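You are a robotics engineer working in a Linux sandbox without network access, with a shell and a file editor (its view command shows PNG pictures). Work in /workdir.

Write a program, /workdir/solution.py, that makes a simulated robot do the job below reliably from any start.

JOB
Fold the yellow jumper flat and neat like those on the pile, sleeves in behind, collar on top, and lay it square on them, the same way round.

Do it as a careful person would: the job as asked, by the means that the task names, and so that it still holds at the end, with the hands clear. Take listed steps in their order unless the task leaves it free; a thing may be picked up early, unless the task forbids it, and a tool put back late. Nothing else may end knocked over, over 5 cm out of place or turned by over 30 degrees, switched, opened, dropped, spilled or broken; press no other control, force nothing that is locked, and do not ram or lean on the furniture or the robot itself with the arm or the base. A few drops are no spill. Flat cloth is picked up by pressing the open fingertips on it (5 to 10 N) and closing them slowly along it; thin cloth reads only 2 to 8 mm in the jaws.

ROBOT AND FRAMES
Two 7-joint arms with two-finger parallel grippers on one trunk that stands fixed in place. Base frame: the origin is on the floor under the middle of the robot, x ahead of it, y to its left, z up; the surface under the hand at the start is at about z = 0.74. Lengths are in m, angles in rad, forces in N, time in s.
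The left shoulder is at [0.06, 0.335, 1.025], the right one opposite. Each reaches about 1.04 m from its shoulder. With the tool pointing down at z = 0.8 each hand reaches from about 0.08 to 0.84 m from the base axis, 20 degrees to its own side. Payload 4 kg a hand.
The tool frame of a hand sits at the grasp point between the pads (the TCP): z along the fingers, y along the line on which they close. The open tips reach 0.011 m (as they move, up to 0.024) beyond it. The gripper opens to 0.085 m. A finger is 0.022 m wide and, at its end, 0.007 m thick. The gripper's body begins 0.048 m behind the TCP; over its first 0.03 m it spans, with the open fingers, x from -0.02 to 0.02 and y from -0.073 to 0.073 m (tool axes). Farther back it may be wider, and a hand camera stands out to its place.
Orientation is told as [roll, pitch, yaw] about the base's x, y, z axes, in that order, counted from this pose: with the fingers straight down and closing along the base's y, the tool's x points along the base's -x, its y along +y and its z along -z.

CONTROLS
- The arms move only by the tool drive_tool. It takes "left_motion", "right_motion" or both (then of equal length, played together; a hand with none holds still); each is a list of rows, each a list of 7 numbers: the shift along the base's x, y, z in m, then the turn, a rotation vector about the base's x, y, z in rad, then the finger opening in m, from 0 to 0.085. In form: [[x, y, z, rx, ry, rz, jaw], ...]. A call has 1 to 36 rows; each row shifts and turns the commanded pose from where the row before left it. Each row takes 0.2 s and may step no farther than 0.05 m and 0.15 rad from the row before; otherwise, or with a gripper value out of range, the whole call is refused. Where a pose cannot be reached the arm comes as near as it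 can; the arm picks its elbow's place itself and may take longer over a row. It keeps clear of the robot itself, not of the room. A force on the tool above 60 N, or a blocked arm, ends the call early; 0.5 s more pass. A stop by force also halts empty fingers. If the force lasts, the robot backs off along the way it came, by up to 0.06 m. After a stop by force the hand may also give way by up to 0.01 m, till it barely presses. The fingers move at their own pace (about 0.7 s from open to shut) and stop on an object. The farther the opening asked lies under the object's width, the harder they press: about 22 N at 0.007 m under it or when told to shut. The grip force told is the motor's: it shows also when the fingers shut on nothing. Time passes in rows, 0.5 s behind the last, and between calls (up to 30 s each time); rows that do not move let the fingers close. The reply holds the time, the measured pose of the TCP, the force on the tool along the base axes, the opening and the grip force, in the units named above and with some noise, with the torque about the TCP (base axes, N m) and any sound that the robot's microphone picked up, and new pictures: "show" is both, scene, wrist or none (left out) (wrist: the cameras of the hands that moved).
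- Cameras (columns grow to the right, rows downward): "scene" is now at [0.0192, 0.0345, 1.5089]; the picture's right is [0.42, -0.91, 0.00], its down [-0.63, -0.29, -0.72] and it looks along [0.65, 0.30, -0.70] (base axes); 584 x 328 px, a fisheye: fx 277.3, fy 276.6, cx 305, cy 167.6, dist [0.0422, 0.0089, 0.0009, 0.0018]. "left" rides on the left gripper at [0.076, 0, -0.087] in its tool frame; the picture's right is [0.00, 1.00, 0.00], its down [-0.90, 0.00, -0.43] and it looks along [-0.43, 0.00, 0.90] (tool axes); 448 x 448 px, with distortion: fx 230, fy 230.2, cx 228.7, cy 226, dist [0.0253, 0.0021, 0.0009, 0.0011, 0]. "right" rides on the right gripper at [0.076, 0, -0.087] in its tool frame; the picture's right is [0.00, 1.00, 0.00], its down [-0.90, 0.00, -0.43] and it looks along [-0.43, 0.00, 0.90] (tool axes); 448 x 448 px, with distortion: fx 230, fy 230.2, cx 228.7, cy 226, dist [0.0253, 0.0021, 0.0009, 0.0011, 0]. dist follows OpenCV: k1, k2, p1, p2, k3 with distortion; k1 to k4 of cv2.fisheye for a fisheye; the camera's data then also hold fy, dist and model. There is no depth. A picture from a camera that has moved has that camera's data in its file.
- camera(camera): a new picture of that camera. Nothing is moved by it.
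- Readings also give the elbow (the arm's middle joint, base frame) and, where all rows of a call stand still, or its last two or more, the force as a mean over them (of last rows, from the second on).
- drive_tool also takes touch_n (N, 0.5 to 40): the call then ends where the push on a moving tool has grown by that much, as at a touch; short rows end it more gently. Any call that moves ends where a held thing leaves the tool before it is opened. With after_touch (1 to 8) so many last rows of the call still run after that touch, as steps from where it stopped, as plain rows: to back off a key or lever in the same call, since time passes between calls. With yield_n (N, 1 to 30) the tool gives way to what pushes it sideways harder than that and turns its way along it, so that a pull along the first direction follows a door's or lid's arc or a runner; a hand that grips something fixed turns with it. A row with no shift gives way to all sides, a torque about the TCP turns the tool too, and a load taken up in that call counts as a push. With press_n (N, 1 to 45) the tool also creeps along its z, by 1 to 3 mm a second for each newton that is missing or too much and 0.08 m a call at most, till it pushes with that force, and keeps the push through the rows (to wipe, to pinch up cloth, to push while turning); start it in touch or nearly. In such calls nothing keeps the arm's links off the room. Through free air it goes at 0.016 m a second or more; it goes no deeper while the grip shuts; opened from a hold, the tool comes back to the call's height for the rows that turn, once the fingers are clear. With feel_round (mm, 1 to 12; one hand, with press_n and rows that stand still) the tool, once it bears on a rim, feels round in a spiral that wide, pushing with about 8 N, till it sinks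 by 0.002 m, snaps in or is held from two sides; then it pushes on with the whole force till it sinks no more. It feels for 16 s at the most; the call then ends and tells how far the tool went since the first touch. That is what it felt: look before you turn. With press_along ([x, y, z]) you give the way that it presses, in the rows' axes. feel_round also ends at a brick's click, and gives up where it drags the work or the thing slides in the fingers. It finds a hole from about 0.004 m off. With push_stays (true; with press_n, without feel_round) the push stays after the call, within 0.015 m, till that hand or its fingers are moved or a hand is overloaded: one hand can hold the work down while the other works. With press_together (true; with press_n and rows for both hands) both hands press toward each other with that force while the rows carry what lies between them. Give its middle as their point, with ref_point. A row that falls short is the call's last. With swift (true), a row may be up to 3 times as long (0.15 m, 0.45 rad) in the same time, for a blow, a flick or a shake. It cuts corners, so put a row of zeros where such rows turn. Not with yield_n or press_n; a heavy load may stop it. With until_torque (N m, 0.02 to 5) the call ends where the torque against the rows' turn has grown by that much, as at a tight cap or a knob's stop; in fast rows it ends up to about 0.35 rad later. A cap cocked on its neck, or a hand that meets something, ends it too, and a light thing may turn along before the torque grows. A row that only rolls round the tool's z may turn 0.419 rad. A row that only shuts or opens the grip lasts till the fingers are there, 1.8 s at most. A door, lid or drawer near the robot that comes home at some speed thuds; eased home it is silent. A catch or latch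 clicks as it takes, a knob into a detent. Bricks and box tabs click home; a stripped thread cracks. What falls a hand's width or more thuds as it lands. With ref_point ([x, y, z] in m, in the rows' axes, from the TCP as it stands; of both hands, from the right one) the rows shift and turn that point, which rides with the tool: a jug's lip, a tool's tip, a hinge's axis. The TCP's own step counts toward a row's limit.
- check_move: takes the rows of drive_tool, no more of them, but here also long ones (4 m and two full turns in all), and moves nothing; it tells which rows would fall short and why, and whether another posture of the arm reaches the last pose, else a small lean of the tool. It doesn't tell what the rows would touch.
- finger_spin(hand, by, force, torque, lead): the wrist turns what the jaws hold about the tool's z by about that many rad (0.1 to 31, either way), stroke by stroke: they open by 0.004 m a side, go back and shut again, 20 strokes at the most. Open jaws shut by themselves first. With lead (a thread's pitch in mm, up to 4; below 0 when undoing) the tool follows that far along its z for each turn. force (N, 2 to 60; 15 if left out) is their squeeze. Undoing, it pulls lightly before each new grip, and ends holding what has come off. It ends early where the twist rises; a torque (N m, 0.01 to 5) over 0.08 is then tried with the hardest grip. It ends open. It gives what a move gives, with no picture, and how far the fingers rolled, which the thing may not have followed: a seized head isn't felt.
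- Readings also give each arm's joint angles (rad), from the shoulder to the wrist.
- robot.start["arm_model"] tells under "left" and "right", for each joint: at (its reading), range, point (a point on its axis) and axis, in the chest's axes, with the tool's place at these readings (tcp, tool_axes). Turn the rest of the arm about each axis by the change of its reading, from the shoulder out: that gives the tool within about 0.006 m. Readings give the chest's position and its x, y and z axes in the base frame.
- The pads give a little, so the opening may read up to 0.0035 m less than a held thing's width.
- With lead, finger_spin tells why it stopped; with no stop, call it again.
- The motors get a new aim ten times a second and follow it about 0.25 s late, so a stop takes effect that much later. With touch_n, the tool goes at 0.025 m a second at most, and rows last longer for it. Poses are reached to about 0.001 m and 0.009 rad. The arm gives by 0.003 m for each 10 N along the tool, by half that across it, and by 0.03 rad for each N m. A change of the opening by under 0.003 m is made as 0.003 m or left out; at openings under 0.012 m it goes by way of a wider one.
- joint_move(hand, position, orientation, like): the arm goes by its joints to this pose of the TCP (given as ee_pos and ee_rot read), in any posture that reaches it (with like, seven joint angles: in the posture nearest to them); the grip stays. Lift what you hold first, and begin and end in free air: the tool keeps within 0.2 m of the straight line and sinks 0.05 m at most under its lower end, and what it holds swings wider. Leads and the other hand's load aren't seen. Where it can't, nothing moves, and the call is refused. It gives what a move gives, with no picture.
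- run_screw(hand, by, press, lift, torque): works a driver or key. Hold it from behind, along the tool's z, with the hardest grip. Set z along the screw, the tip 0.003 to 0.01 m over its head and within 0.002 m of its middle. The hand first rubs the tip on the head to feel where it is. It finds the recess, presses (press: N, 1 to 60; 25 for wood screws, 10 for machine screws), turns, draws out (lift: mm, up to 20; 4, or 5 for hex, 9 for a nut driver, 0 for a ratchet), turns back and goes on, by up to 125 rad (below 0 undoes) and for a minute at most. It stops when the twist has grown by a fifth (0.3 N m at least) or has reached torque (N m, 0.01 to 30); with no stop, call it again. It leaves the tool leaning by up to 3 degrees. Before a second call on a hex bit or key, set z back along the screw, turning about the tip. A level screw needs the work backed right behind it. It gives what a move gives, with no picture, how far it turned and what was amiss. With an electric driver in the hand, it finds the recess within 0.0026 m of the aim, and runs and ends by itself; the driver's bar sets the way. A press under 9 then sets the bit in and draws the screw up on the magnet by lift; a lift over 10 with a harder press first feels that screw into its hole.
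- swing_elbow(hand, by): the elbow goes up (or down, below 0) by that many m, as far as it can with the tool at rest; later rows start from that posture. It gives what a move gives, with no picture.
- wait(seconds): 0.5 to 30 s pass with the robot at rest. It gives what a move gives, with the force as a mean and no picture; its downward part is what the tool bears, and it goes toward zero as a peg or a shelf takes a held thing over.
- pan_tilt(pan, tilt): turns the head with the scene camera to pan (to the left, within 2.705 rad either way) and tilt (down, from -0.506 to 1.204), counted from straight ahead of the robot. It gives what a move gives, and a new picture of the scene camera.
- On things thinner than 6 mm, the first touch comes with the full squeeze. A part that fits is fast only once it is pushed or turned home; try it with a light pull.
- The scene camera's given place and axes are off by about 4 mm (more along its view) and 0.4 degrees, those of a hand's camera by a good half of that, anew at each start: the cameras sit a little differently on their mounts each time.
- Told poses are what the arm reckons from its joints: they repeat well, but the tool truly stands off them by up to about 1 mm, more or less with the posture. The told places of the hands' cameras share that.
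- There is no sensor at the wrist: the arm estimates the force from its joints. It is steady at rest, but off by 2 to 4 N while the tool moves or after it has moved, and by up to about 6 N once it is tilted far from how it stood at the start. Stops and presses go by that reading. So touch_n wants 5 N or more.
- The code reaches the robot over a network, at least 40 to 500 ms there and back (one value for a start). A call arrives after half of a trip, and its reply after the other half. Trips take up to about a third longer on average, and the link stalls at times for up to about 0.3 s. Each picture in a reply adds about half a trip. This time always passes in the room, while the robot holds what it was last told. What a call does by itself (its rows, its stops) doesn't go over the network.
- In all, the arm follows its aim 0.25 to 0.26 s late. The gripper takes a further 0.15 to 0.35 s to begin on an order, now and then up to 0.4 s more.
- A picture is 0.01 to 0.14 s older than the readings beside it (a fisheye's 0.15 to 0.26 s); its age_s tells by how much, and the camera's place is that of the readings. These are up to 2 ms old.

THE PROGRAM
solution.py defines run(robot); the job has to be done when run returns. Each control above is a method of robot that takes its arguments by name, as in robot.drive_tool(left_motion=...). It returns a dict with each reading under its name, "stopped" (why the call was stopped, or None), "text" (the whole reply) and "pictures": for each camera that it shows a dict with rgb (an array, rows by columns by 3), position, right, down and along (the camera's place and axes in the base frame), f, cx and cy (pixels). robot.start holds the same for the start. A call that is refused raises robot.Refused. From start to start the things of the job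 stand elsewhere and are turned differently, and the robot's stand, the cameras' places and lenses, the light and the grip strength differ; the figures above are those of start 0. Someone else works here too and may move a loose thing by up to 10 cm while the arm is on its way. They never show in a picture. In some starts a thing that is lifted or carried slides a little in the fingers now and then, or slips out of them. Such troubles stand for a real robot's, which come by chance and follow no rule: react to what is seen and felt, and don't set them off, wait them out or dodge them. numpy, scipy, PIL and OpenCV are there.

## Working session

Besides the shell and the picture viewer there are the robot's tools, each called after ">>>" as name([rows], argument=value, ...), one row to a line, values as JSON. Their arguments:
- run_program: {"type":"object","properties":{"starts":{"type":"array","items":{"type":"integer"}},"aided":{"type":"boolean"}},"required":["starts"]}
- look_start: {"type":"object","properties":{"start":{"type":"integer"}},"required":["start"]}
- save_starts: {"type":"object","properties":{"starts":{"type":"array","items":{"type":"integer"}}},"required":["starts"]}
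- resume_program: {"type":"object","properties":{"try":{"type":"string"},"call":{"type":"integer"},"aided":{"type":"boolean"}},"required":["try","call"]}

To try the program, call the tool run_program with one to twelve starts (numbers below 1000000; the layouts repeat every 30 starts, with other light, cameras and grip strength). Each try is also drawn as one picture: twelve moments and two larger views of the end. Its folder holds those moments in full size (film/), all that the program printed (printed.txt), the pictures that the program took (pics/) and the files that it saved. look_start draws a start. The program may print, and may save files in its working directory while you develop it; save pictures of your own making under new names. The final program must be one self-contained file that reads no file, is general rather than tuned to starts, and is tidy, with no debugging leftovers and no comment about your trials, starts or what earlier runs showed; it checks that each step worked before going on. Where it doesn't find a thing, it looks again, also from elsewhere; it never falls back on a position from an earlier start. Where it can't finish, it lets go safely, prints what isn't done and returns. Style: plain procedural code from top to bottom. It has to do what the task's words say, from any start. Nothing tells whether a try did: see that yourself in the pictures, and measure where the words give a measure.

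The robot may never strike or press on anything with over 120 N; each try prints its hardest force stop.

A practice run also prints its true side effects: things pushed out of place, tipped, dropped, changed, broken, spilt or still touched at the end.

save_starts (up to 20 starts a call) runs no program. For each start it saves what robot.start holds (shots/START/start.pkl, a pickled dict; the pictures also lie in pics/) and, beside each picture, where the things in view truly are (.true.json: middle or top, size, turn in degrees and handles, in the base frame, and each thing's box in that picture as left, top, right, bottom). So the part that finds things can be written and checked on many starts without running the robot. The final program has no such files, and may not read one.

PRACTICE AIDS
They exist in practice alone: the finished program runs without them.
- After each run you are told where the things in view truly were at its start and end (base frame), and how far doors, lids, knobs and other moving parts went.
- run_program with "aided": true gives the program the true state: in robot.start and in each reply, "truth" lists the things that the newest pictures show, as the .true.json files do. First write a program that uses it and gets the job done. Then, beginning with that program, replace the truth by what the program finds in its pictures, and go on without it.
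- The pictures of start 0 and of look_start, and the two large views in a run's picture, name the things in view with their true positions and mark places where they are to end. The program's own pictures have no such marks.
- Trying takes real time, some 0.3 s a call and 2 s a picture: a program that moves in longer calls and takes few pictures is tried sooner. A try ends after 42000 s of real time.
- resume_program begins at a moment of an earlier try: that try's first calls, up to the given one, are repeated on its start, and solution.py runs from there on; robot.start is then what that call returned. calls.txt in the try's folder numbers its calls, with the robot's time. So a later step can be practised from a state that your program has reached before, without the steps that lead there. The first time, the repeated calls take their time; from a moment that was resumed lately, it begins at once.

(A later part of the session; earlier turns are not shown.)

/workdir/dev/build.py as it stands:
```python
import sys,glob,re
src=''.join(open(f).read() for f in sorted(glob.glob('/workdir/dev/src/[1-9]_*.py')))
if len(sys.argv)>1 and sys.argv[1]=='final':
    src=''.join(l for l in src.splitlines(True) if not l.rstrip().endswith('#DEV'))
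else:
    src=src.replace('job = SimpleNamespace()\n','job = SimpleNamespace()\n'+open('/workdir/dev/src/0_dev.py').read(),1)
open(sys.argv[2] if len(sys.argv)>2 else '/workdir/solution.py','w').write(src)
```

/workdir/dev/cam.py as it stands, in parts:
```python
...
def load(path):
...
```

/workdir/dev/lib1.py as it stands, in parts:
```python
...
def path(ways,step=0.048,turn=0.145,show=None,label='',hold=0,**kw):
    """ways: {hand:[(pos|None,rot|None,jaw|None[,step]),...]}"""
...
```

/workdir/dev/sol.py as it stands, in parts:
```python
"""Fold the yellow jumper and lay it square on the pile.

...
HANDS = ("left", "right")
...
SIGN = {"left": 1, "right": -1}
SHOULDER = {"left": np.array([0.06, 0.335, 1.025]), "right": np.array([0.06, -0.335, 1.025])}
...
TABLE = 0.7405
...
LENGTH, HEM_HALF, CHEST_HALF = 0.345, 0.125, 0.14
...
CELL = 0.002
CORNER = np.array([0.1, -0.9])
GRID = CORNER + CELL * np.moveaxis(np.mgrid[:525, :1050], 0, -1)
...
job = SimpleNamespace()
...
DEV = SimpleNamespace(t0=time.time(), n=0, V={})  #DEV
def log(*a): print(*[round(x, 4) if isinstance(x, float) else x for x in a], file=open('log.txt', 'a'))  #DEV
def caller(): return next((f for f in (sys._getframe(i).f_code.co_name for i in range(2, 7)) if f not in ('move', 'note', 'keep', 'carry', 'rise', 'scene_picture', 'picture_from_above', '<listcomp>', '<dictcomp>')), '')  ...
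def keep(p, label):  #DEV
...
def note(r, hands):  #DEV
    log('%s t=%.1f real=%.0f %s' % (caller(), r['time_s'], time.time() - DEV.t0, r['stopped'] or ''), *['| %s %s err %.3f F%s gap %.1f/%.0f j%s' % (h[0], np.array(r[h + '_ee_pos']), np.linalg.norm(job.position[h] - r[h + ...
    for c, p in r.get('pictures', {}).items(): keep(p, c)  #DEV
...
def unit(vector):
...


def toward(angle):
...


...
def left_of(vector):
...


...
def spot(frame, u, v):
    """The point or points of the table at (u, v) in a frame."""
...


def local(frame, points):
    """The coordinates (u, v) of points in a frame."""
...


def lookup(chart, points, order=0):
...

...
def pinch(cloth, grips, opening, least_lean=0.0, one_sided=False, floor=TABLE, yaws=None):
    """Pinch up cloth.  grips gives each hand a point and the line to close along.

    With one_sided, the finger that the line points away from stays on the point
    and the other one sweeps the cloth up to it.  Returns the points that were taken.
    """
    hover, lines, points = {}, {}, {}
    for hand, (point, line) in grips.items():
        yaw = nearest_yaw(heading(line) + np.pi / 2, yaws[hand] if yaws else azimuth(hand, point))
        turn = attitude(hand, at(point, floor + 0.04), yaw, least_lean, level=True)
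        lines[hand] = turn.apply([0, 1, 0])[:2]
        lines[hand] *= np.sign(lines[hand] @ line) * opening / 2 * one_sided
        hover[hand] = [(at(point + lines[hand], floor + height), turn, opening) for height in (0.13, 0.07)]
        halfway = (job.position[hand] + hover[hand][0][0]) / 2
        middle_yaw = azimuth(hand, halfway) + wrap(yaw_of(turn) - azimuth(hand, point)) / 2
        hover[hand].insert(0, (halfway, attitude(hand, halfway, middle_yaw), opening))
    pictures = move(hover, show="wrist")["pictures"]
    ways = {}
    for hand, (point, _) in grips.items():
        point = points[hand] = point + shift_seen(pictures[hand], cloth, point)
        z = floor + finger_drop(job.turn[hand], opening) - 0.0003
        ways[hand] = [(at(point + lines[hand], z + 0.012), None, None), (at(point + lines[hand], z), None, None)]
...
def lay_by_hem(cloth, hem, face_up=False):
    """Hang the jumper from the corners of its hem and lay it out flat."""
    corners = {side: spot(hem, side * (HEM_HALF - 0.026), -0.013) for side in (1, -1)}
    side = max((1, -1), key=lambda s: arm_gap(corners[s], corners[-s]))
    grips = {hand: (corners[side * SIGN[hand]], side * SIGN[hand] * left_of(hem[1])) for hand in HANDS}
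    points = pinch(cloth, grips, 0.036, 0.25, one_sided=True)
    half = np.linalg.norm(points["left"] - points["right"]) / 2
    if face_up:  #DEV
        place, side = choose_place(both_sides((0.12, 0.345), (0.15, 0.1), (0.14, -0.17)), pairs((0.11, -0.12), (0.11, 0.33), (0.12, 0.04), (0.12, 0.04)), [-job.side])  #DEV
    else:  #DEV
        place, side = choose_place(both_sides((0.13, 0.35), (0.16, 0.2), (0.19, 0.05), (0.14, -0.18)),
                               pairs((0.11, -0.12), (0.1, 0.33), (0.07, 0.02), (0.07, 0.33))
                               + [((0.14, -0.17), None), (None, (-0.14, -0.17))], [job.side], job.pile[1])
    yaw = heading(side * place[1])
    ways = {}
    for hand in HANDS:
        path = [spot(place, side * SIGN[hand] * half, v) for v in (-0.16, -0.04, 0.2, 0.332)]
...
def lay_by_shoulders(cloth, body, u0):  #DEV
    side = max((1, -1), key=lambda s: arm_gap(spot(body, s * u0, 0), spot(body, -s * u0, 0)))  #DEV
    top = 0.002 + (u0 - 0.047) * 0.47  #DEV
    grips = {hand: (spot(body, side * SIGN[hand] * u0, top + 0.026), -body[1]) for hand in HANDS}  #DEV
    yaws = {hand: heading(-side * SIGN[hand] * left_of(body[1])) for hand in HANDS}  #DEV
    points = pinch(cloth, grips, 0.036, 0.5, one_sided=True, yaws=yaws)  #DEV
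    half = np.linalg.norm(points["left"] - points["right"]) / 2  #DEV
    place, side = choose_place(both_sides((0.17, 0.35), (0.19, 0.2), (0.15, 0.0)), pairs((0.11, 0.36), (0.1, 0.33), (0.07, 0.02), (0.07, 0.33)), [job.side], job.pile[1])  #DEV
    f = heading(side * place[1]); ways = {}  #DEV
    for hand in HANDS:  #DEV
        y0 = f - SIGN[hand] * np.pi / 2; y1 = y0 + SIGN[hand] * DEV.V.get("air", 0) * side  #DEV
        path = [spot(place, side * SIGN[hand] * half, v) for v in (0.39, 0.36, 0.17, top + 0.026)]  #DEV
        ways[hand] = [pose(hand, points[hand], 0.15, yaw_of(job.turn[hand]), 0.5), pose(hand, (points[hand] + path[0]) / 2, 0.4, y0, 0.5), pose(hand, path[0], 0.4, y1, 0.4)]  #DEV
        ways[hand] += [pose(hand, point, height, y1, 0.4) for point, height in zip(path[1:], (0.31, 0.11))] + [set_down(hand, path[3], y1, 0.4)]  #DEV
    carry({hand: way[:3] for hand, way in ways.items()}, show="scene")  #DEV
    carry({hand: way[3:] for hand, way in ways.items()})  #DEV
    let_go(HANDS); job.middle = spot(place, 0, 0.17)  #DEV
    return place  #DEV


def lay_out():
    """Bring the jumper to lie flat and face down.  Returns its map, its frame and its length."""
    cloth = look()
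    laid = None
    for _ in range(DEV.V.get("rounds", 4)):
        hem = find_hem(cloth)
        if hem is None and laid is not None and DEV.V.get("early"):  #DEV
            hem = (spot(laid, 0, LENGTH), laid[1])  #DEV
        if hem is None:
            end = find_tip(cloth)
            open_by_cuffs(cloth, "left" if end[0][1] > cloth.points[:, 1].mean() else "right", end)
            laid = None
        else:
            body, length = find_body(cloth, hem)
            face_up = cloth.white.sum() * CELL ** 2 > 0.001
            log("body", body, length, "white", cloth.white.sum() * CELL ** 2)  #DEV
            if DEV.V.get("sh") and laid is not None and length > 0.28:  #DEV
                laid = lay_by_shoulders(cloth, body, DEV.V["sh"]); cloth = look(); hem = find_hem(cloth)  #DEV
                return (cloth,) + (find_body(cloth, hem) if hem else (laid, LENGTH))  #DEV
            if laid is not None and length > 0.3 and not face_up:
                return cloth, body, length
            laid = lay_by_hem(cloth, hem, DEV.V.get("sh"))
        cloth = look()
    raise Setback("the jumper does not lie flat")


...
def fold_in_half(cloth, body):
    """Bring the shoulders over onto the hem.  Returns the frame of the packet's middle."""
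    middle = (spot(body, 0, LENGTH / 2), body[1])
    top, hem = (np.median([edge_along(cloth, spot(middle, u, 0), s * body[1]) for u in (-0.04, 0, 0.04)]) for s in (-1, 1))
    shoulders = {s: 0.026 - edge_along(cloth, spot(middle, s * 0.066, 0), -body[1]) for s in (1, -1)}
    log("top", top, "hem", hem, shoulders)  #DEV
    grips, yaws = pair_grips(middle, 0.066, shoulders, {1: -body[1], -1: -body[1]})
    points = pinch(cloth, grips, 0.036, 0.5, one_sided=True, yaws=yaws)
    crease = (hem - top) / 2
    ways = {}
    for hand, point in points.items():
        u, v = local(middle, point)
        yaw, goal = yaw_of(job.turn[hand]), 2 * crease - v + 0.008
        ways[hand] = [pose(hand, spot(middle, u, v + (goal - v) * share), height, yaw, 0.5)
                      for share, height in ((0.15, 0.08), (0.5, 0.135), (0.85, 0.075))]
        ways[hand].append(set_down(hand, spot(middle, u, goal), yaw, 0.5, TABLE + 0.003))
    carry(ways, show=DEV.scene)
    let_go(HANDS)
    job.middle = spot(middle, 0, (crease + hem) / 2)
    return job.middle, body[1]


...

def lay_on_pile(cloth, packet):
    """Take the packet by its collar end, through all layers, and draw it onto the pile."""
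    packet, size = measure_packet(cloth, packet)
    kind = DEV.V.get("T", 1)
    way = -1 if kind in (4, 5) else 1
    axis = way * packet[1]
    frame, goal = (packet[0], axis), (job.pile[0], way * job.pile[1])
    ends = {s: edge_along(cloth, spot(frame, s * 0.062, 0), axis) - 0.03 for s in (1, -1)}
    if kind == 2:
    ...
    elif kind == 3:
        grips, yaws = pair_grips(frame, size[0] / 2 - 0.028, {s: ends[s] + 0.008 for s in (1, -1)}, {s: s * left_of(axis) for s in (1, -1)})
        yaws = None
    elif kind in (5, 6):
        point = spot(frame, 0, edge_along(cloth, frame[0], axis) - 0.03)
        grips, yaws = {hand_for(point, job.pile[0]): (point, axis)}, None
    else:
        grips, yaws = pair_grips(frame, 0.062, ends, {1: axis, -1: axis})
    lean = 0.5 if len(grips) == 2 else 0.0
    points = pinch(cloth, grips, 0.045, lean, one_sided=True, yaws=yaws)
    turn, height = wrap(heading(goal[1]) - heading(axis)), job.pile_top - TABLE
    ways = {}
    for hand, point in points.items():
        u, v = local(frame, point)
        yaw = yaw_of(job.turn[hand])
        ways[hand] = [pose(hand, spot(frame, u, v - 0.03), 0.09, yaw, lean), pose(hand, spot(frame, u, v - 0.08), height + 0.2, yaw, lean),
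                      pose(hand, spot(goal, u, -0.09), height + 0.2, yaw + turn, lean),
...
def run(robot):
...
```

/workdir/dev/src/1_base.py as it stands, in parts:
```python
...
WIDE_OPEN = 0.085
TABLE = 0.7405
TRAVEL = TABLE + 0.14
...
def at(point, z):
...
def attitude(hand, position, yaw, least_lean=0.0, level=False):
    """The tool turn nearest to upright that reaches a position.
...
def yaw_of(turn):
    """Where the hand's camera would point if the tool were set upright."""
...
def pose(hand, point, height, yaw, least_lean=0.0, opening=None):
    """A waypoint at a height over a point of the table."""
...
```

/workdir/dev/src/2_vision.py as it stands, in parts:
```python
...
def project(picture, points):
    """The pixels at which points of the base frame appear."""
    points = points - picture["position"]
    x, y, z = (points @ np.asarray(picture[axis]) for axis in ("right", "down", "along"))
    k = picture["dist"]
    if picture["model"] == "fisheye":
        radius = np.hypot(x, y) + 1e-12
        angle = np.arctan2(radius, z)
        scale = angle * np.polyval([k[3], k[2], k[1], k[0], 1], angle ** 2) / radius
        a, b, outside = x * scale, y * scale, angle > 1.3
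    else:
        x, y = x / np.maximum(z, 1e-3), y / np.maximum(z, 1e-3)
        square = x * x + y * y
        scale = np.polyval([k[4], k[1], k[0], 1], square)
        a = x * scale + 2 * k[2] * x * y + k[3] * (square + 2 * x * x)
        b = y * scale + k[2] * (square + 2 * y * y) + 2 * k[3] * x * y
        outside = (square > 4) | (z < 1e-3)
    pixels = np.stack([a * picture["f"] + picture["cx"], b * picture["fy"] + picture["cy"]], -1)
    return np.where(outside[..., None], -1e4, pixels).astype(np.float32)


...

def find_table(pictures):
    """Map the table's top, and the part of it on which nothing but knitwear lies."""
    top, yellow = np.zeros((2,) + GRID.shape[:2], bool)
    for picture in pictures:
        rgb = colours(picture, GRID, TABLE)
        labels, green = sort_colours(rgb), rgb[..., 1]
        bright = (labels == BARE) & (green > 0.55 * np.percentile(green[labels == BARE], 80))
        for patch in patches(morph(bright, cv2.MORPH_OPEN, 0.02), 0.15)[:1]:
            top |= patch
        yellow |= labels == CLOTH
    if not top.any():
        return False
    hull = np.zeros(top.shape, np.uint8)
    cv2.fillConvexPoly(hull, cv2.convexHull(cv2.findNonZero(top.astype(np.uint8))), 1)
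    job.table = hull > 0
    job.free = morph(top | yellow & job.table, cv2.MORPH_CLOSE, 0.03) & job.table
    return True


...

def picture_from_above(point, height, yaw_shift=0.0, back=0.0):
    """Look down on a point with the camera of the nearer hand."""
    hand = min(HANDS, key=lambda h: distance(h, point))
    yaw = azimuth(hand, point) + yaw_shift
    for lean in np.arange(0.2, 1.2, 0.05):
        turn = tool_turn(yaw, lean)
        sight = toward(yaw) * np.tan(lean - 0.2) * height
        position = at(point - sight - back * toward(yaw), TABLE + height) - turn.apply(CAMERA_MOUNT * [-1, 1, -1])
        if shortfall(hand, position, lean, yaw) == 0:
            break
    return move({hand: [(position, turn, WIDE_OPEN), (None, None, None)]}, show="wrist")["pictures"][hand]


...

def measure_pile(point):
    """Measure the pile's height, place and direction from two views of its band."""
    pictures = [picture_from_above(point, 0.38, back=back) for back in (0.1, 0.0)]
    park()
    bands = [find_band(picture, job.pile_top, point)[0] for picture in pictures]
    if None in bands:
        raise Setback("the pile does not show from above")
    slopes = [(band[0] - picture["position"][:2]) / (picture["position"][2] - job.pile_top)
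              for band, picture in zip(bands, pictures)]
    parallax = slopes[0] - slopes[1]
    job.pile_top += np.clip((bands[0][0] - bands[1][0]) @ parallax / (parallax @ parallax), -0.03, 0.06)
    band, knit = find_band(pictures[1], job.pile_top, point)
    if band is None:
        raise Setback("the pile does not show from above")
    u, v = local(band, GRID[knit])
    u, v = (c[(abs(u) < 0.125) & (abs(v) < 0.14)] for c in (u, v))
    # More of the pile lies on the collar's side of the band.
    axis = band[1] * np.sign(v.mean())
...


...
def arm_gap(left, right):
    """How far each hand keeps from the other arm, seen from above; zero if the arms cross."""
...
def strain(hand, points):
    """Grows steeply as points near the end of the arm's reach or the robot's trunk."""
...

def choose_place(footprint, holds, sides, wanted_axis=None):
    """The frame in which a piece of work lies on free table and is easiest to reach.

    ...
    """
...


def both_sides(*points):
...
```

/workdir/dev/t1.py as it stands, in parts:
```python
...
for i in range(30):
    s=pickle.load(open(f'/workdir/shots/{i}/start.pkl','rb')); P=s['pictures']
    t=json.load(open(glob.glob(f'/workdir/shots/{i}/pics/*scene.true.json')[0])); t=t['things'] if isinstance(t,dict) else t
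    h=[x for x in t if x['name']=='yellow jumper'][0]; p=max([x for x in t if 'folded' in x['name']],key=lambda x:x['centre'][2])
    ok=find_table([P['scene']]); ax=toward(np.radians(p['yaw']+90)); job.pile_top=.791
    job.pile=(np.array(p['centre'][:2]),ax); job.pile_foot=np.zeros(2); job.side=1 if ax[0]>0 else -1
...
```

View /workdir/dev/a.png

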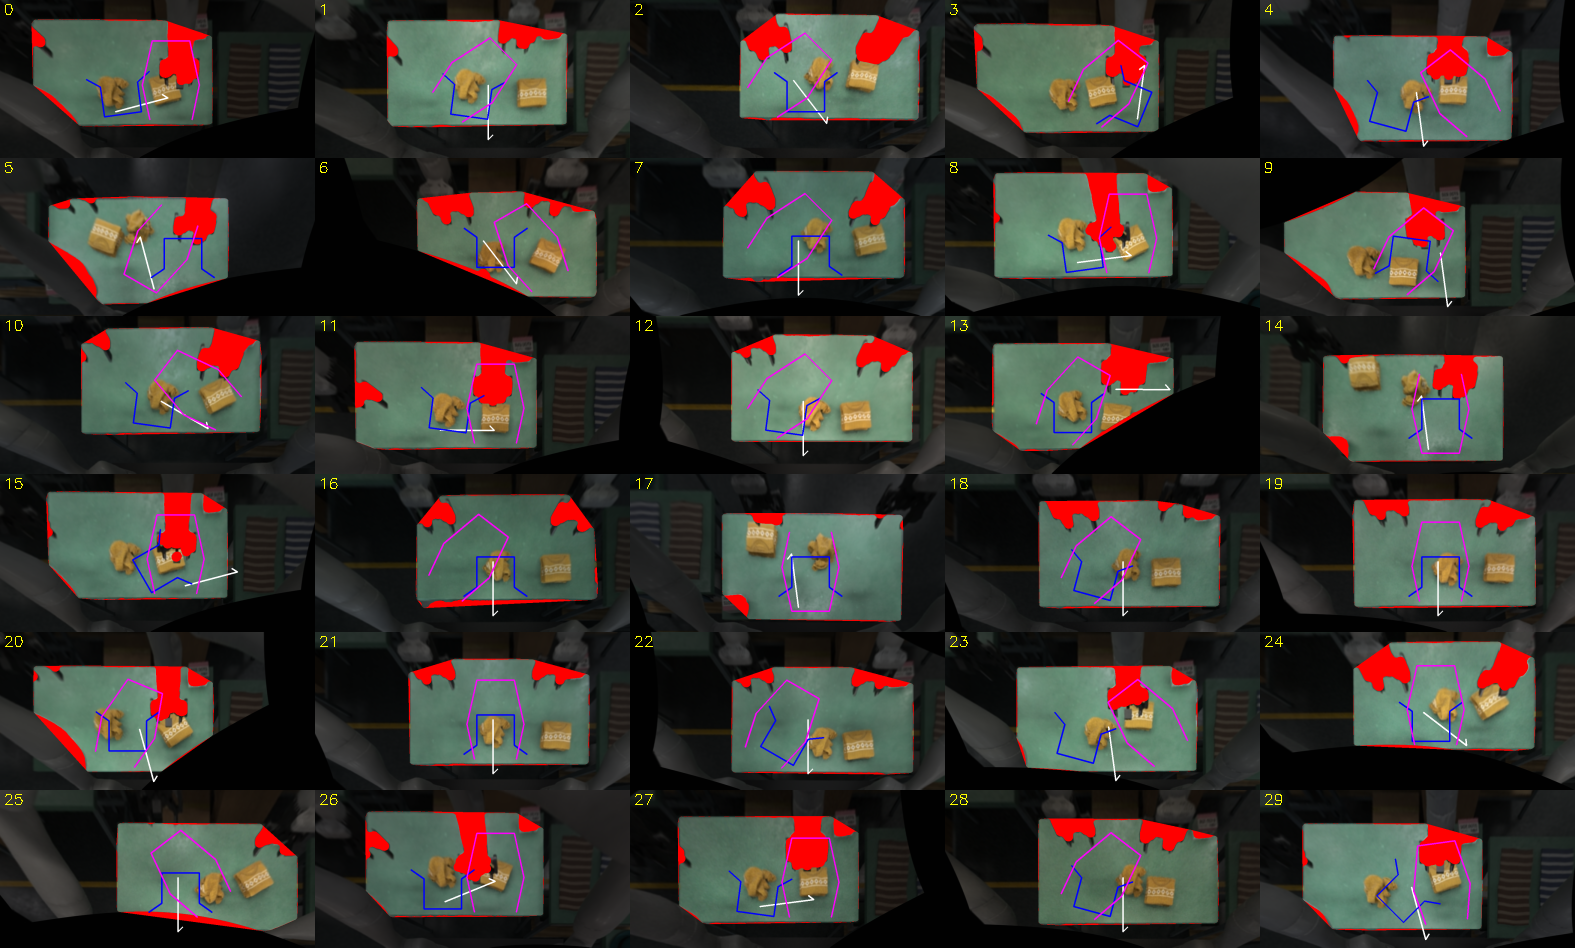

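```bash
cd /workdir/dev/src; python3 - <<'E'
import re
s=open('2_vision.py').read()
a=s.index('def choose_place'); s=s[:a]+'''def choose_place(outline, holds, sides, wanted_axis):
    """The frame in which a piece of work lies on free table and is easiest to reach.

    outline gives the half width u that the cloth covers at several v.  holds lists the
    pairs of points that the left and the right hand go to (None for a hand that stays
    away); sides says whether their u may count as given (1) or mirrored (-1).
    """
    halves, levels = np.array(outline).T
    footprint = [(share * np.interp(v, levels, halves), v)
                 for v in np.linspace(levels[0], levels[-1], 7) for share in (-1, -0.5, 0, 0.5, 1)]
    origins = GRID[::8, ::8][job.table[::8, ::8]]
    best = (np.inf,)
    for angle in np.arange(0, 2 * np.pi, np.pi / 24):
        frames = (origins, toward(angle))
        room = np.min([lookup(job.room, spot(frames, u, v)) for u, v in footprint], 0)
        for side in sides:
            cost = (np.maximum(0.045 - room, 0) / 0.025) ** 2 + 0.6 * (1 - frames[1] @ wanted_axis)
            for pair in holds:
                points = {hand: spot(frames, side * uv[0], uv[1]) for hand, uv in zip(HANDS, pair) if uv}
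                cost = cost + sum(strain(hand, point) for hand, point in points.items())
                if len(points) == 2:
                    cost = cost + (np.maximum(0.13 - arm_gap(*points.values()), 0) / 0.03) ** 2
            if cost.min() < best[0]:
                best = (cost.min(), (origins[np.argmin(cost)], frames[1]), side)
    log("place", best)  #DEV
    return best[1:]


def pairs(*points):
    return [((u, v), (-u, v)) for u, v in points]


def place_for_trail(taker):
    """From the spot where the lowest end comes down, toward the hand that holds the jumper."""
    holds = [((0, 0.0), None), (None, (0, 0.02)), ((0, 0.0), (0, 0.36))]
    return choose_place([(0.05, -0.04), (0.08, 0.1), (0.08, 0.24)], [pair[::SIGN[taker]] for pair in holds],
                        [1], np.array([0, -SIGN[taker]]))[0]


def place_for_cuffs(half_span):
    """From the middle of the hem outward, for the jumper as it is laid down by its cuffs."""
    return choose_place([(0.22, -0.27), (0.16, -0.18), (0.13, 0.01)],
                        pairs((half_span, 0.03), (0.22, -0.26), (0.115, -0.01), (0.115, -0.01)),
                        [1, -1], np.array([0.4, 0]))


def place_for_folding():
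    """From the collar to the hem, for the jumper as it lies flat with its sleeves up."""
    cuffs = [((0.14, -0.17), None), (None, (-0.14, -0.17))]
    return choose_place([(0.14, -0.18), (0.18, 0.0), (0.18, 0.1), (0.13, 0.2), (0.125, LENGTH)],
                        pairs((0.11, -0.12), (0.1, 0.33), (0.07, 0.02), (0.07, 0.33)) + cuffs,
                        [job.side], job.pile[1])


'''
open('2_vision.py','w').write(s)
s=open('3_steps.py').read()
s=re.sub(r'    ends = \[\(\(0, 0.0\).*?\[1\]\)\n','    trail = place_for_trail(taker)\n',s,flags=re.S,count=1)
s=re.sub(r'place, side = choose_place\(both_sides\(\(0.13, 0.0\).*?\[1, -1\]\)','place, side = place_for_cuffs(half)',s,flags=re.S,count=1)
s=re.sub(r'place, side = choose_place\(both_sides\(\(0.13, 0.35\).*?job.pile\[1\]\)','place, side = place_for_folding()',s,flags=re.S,count=1)
s=s.replace('both_sides((0.12, 0.345), (0.15, 0.1), (0.14, -0.17))','[(0.14, -0.17), (0.17, 0.1), (0.12, 0.345)]').replace('[-job.side])','[-job.side], -job.pile[1])')
s=s.replace('both_sides((0.17, 0.35), (0.19, 0.2), (0.15, 0.0))','[(0.15, 0.0), (0.19, 0.2), (0.17, 0.35)]')
open('3_steps.py','w').write(s)
s=open('../t1.py').read()
s=re.sub(r'f,_=choose_place\(both_sides\(\(0.04.*?\[1\]\);','f=place_for_trail(taker);',s,count=1)
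s=re.sub(r'f,sd=choose_place.*?\[1, -1\]\);','f,sd=place_for_cuffs(.32);',s,count=1)
s=re.sub(r'f,_=choose_place.*?job.pile\[1\]\);','f,_=place_for_folding();',s,count=1)
open('../t1.py','w').write(s)
E
cd /workdir; python3 dev/build.py dev dev/sol.py; grep -n both_sides dev/sol.py; python3 dev/t1.py
```

```text
0 0.03 [0.6 1.4 6.4] | 1 0.02 [0.  0.4 2. ] | 2 0.04 [0.  0.4 2.8] | 3 0.01 [0.4 1.5 8.1] | 4 0.04 [0.  0.4 0.9] | 5 0.04 [0.  0.4 0.4] | 6 0.01 [0.  0.5 3. ] | 7 0.04 [0.  0.4 2.6] | 8 0.04 [0.2 0.8 4.3] | 9 0.01 [0.  1.1 9.2] | 10 0.02 [0.  0.5 3.6] | 11 0.01 [0.1 0.6 2.2] | 12 0.02 [0.  0.4 2.1] | 13 0.02 [0.1 1.  3.4] | 14 0.03 [0.  0.4 0.2] | 15 0.05 [0.5 1.1 6.4] | 16 0.03 [0.  0.4 1.4] | 17 0.03 [0.  0.4 0.2] | 18 0.02 [0.  0.4 1.2] | 19 0.02 [0.  0.4 1.1] | 20 0.03 [0.2 0.6 2.7] | 21 0.03 [0.  0.4 1.1] | 22 0.02 [0.  0.4 0.7] | 23 0.03 [0.  0.4 1. ] | 24 0.03 [0.  0.4 4. ] | 25 0.03 [0.  0.4 1.5] | 26 0.04 [0.3 0.7 3.3] | 27 0.02 [0.1 0.5 2.1] | 28 0.03 [0.  0.4 1. ] | 29 0.04 [0.1 0.4 1.6] | 0.9371621608734131
```

View /workdir/dev/a.png

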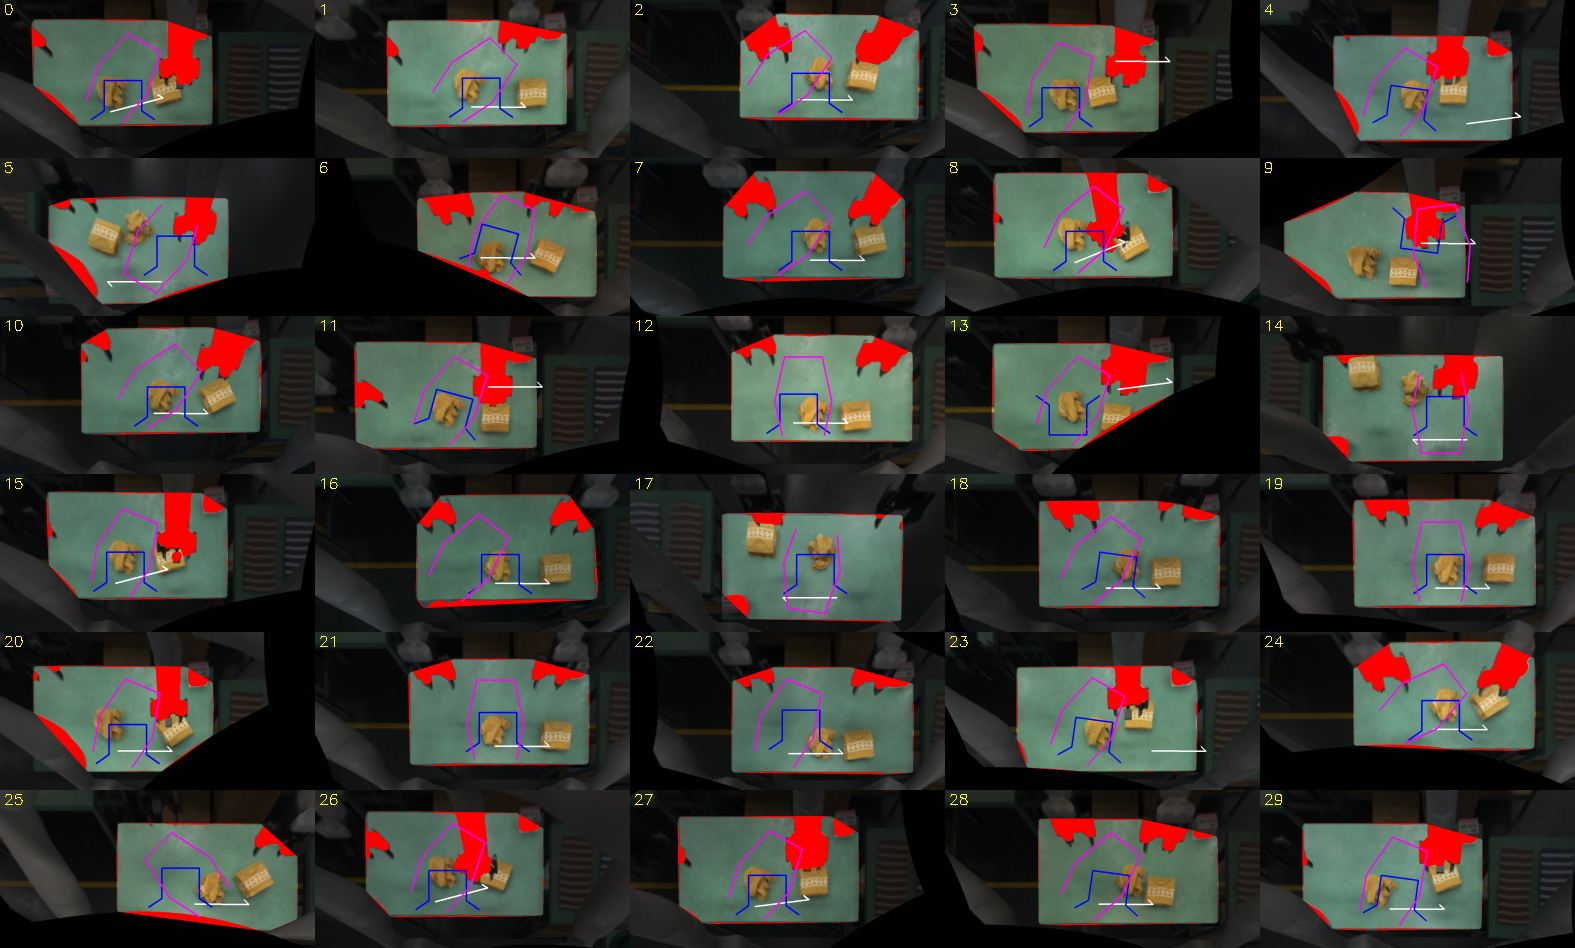

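```bash
cd /workdir/dev; python3 - <<'E'
s=open('src/2_vision.py').read()
s=s.replace('''(1 - frames[1] @ wanted_axis)
''','''(1 - frames[1] @ wanted_axis)
            cost += 0.3 * np.linalg.norm(origins - job.middle, axis=1)
''')
open('src/2_vision.py','w').write(s)
s=open('t1.py').read().replace("job.pile_top=.791","job.pile_top=.791; job.middle=np.array(h['centre'][:2])"); open('t1.py','w').write(s)
E
cat > mock.py <<'E'
# kinematic mock with a drawn scene: finds plain bugs and unreachable rows
import sys,os,pickle,glob,json,traceback; sys.path.insert(0,'/workdir/dev'); os.makedirs('/tmp/mock',exist_ok=True); os.chdir('/tmp/mock')
import sol; from sol import *
sol.keep=lambda *a:None; sol.draw=lambda *a:None
class R:
    class Refused(Exception): pass
    def __init__(s,i):
        s.start=pickle.load(open(f'/workdir/shots/{i}/start.pkl','rb'))
        t=json.load(open(glob.glob(f'/workdir/shots/{i}/pics/*scene.true.json')[0])); t=t['things'] if isinstance(t,dict) else t
        h=[x for x in t if x['name']=='yellow jumper'][0]; p=max([x for x in t if 'folded' in x['name']],key=lambda x:x['centre'][2])
        s.pile=(np.array(p['centre'][:2]),toward(np.radians(p['yaw']+90))); find_table([s.start['pictures']['scene']]); P=GRID[job.table]; s.lo,s.hi=P.min(0),P.max(0)
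        if s.hi[1]-s.lo[1]<1.1: s.hi[1]=s.lo[1]+1.2
        s.p={k:np.array(s.start[k+'_ee_pos']) for k in HANDS}; s.q={k:Rotation.from_euler('xyz',s.start[k+'_ee_rot']) for k in HANDS}; s.g={k:.085 for k in HANDS}
        s.scene=dict(s.start['pictures']['scene']); s.t=0; s.worst={}; s.near={}; s.awake=0
        f=(np.array(h['centre'][:2]),s.pile[1]); s.shape(f,[(.09,.09),(-.07,.09),(-.07,.08),(-.15,.08),(-.15,.03),(-.07,.03),(-.07,-.09),(.09,-.09)])
    def shape(s,f,pts): s.poly=np.array([spot(f,*q) for q in pts])
    def sym(s,f,pts): s.shape(f,pts+[(-u,v) for u,v in pts[::-1]])
    def render(s,pic):
        H,W=pic['rgb'].shape[:2]; x,y=np.meshgrid((np.arange(W)-pic['cx'])/pic['f'],(np.arange(H)-pic['cy'])/pic['fy']); r=np.hypot(x,y)+1e-9
        if pic['model']=='fisheye':
            t=r/(1+.042*r*r); t=r/(1+.042*t*t+.009*t**4); d=np.stack([x/r*np.sin(t),y/r*np.sin(t),np.cos(t)],-1)
        else: k=1+pic['dist'][0]*r*r*.95; d=np.stack([x/k,y/k,x*0+1],-1)
        d=d@np.array([pic['right'],pic['down'],pic['along']]); hit=lambda z:pic['position'][:2]+d[...,:2]*((z-pic['position'][2])/np.minimum(d[...,2],-1e-3))[...,None]
        im=np.full((H,W,3),40,np.uint8); P=hit(TABLE); im[((P>s.lo)&(P<s.hi)).all(-1)]=(85,130,105)
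        m=np.zeros(GRID.shape[:2],np.uint8); cv2.fillPoly(m,[((s.poly-CORNER)/CELL)[:,::-1].round().astype(np.int32)],1); im[lookup(m,hit(TABLE+.004))>0]=(175,130,50)
        for z in (.745,.76,.775,.791):
            u,v=local(s.pile,hit(z)); im[np.maximum(abs(u),abs(v))<.092]=(175,130,50)
        im[(abs(u)<.092)&((abs(abs(v+.015)-.026)<.003)|(abs(v+.015)/.019+abs(u%.031-.0155)/.014<1))]=(225,210,180)
        for k in HANDS:
            if s.g[k]==0 and s.p[k][2]>1.4:
                a=project(pic,np.array([s.p[k]-[0,0,.3],s.p[k]-[0,0,.7]])).astype(int); cv2.line(im,tuple(a[0].tolist()),tuple(a[1].tolist()),(175,130,50),12)
        return dict(pic,rgb=im)
    def pic(s,c):
        if c=='scene': return s.render(s.scene)
        T=s.q[c].as_matrix()@np.diag([-1,1,-1.]); return s.render(dict(s.start['pictures'][c],position=s.p[c]+T@[.076,0,-.087],right=T@[0,1,0],down=T@unit([-.9,0,-.43]),along=T@unit([-.43,0,.9])))
    def reply(s,cams=()):
        r=dict(stopped=None,text='',time_s=s.t,pictures={c:s.pic(c) for c in cams})
        for k in HANDS: r.update({k+'_ee_pos':s.p[k].tolist(),k+'_ee_rot':s.q[k].as_euler('xyz').tolist(),k+'_force':[0,0,0],k+'_finger_gap':max(s.g[k],.003),k+'_finger_force':20,k+'_joint angles':[0,.5,0,1.3,0,1.3,0]})
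        return r
    def balls(s,k):
        T=s.q[k].as_matrix()@np.diag([-1,1,-1.]); w=.03+s.g[k]/2
        B=np.array([[0,0,.012,.012],[0,w-.02,-.055,.025],[0,.02-w,-.055,.025],[0,0,-.1,.045],[.076,.028,-.097,.02],[.076,-.028,-.097,.02]]+[[0,0,-z,.047] for z in (.16,.22,.28,.31)])
        P=s.p[k]+B[:,:3]@T.T; w=P[-1]-SHOULDER[k]; d=np.linalg.norm(w); el=np.arcsin(w[2]/d)-np.arccos(np.clip((d*d+.314**2-.42**2)/(2*d*.314),-1,1))
        f=np.r_[unit(w[:2])*np.cos(el),np.sin(el)]; return np.r_[P,P[-1]-np.outer([.08,.16,.24,.31],f)],np.r_[B[:,3],[.05]*4],d
    def drive_tool(s,show='none',**kw):
        M={k:kw[k+'_motion'] for k in HANDS if k+'_motion' in kw}; n=len(next(iter(M.values()))); assert 1<=n<=36; c=caller(3)
        if 0 in s.g.values(): s.awake+=n*.2+.8
        for i in range(n):
            for k in M:
                r=np.array(M[k][i]); assert np.linalg.norm(r[:3])<=(.15 if kw.get('swift') else .05) and np.linalg.norm(r[3:6])<=(.45 if kw.get('swift') else .15) and 0<=r[6]<=.085,r
                s.p[k]=s.p[k]+r[:3]; s.q[k]=Rotation.from_rotvec(r[3:6])*s.q[k]; s.g[k]=r[6]
            A,B=s.balls('left'),s.balls('right'); gap=(np.linalg.norm(A[0][:,None]-B[0],axis=-1)-A[1][:,None]-B[1]).min()
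            if gap<.012: s.near[c+' arms']=min(s.near.get(c+' arms',1),round(gap,3))
            for k,(P,rad,d) in zip(HANDS,(A,B)):
                if d>.728: s.worst[c]=max(s.worst.get(c,0),round(d,3))
                u,v=local(s.pile,P[:,:2]); g=(np.hypot(np.hypot(np.maximum(abs(u)-.1,0),np.maximum(abs(v)-.1,0)),np.maximum(P[:,2]-.791,0))-rad)[c=='lay_on_pile' or c=='let_go':].min()
                if g<.005: s.near[c+' pile']=min(s.near.get(c+' pile',1),round(g,3))
                g=(P[1:,2]-rad[1:]).min()-TABLE
                if g<.005: s.near[c+' table']=min(s.near.get(c+' table',1),round(g,3))
        s.t+=n*.2+.5; return s.reply({'none':[],'wrist':list(M),'scene':['scene']}[show] if c in('pinch','look','measure_pile','picture_from_above') or show=='wrist' else [])
    def joint_move(s,hand,position,orientation,like): s.p[hand]=np.array(position); s.q[hand]=Rotation.from_euler('xyz',orientation); return s.reply()
    def pan_tilt(s,pan,tilt):
        a=np.r_[toward(pan)*np.cos(tilt),-np.sin(tilt)]; r=np.r_[-left_of(toward(pan)),0]; s.scene.update(along=a,right=r,down=np.cross(a,r)); return s.reply()
    def camera(s,camera): return dict(pictures={camera:s.pic(camera)})
def caller(k):
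    f=sys._getframe(k-1)
    while f.f_code.co_name in('move','carry','<dictcomp>','<listcomp>'): f=f.f_back
    return f.f_code.co_name
def after(name,fn):
    if not hasattr(sol,name): return
    old=getattr(sol,name)
    def new(*a,**k): r=old(*a,**k); fn(r,*a); return r
    setattr(sol,name,new)
L={}
exec(open('/workdir/dev/hooks.py').read())
for i in map(int,sys.argv[1:]):
    open('log.txt','w'); rb=R(i)
    try: sol.run(rb)
    except Exception: traceback.print_exc()
    print(i,'t',round(rb.t),'held',round(rb.awake),'far',{k:float(v) for k,v in rb.worst.items()},'near',{k:float(v) for k,v in rb.near.items()})
E
cat > hooks.py <<'E'
after('place_for_trail',lambda r,*a:L.update(trail=r))
after('hanging_length',lambda r,*a:rb.sym(L['trail'],[(.022,.02),(.05,.2),(.05,.3)]))
after('place_for_cuffs',lambda r,*a:L.update(cuffs=r[0]))
after('lay_by_cuffs',lambda r,*a:rb.sym(L['cuffs'],[(.125,0),(.13,-.12),(.24,-.25),(.2,-.28),(.14,-.21)]))
BODY=[(.125,.345),(.14,.145),(.19,.12),(.16,-.18),(.115,-.18),(.12,.035),(.047,0)]
after('lay_by_hem',lambda r,*a:(L.update(body=r),rb.sym(r,BODY)))
after('lay_by_shoulders',lambda r,*a:(L.update(body=r),rb.sym(r,[(.125,.345),(.13,.28),(.17,.28),(.15,.04),(.047,0)])))
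after('fold_sleeve',lambda r,c,b,s:s<0 and rb.sym(L['body'],[(.125,.345),(.088,.15),(.088,.02),(.047,0)]))
after('fold_in',lambda r,*a:rb.sym(L['body'],[(.088,.345),(.088,.02),(.047,0)]))
after('fold_in_half',lambda r,*a:rb.sym(L['body'],[(.088,.345),(.088,.17)]))
E
cd /workdir; python3 dev/build.py dev dev/sol.py; (python3 dev/mock.py 21 16 19 6 12 25 & python3 dev/mock.py 18 22 28 0 17 10; wait) 2>&1 | tail -60
```

```text
real 4
21 t 151 held 47 far {'pinch': 0.739} near {}
real 8
16 t 155 held 49 far {} near {'pinch arms': 0.004, 'lay_on_pile arms': 0.004, 'let_go arms': 0.004}
real 12
19 t 151 held 46 far {} near {}
real 16
6 t 156 held 48 far {} near {}
real 20
12 t 156 held 50 far {} near {}
real 24
25 t 157 held 50 far {'pinch': 0.74} near {}
real 5
18 t 140 held 37 far {} near {}
real 9
22 t 136 held 39 far {} near {'pinch pile': 0.004, 'lay_on_pile arms': -0.0, 'let_go arms': 0.006}
real 14
28 t 139 held 37 far {} near {'pinch arms': 0.007, 'lay_on_pile arms': 0.007, 'let_go arms': 0.007}
real 17
0 t 176 held 49 far {'pinch': 0.737} near {}
real 21
17 t 153 held 47 far {'pinch': 0.739} near {'pinch arms': 0.007, 'lay_on_pile arms': 0.007}
real 25
10 t 166 held 50 far {} near {'fold_in_half arms': -0.002, 'let_go arms': -0.002, 'lay_on_pile arms': 0.005}
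```

```bash
cd /workdir/dev; python3 - <<'E'
s=open('src/3_steps.py').read()
s=s.replace('''        turn = attitude(hand, at(point, floor + 0.04), yaw, least_lean, level=True)
''','''        turn = attitude(hand, at(point, floor + 0.07), yaw, least_lean, level=True)
''')
s=s.replace('''        hover[hand] = [(at(point + lines[hand], floor + height), turn, opening) for height in (0.13, 0.07)]
''','''        hover[hand] = [pose(hand, point + lines[hand], floor - TABLE + 0.13, yaw_of(turn), least_lean, opening),
                       (at(point + lines[hand], floor + 0.07), turn, opening)]
''')
s=s.replace('if hem is None and laid is not None and DEV.V.get("early")','if laid is not None and DEV.V.get("early")')
s=s.replace('pinch(cloth, grips, 0.036, 0.5, one_sided=True, yaws=yaws)\n    crease','pinch(cloth, grips, 0.036, PAIR_LEAN, one_sided=True, yaws=yaws)\n    crease').replace('height, yaw, 0.5)','height, yaw, PAIR_LEAN)').replace('goal), yaw, 0.5, TABLE','goal), yaw, PAIR_LEAN, TABLE').replace('lean = 0.5 if len','lean = PAIR_LEAN if len')
open('src/3_steps.py','w').write(s)
s=open('src/1_base.py').read()
s=s.replace('TABLE = 0.7405','PAIR_LEAN = 0.65  # keeps the cameras of two hands apart when they work side by side\nTABLE = 0.7405')
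open('src/1_base.py','w').write(s)
E
cd /workdir; python3 dev/build.py dev dev/sol.py; (python3 dev/mock.py 21 16 19 6 12 25 & python3 dev/mock.py 18 22 28 0 17 10; wait) 2>&1 | grep -v ^real | tail -60; cat /tmp/mock/log.txt | head -0; python3 dev/build.py
```

```text
21 t 151 held 47 far {'pinch': 0.732} near {}
16 t 155 held 49 far {} near {}
19 t 151 held 46 far {} near {'let_go arms': 0.007}
6 t 157 held 48 far {} near {}
12 t 156 held 50 far {} near {}
25 t 158 held 50 far {'pinch': 0.731} near {}
18 t 140 held 37 far {} near {}
22 t 136 held 39 far {} near {'pinch pile': 0.004, 'lay_on_pile arms': -0.015, 'let_go arms': 0.004}
28 t 139 held 37 far {} near {}
0 t 176 held 49 far {'pinch': 0.731} near {}
17 t 153 held 47 far {} near {}
10 t 166 held 50 far {} near {}
```

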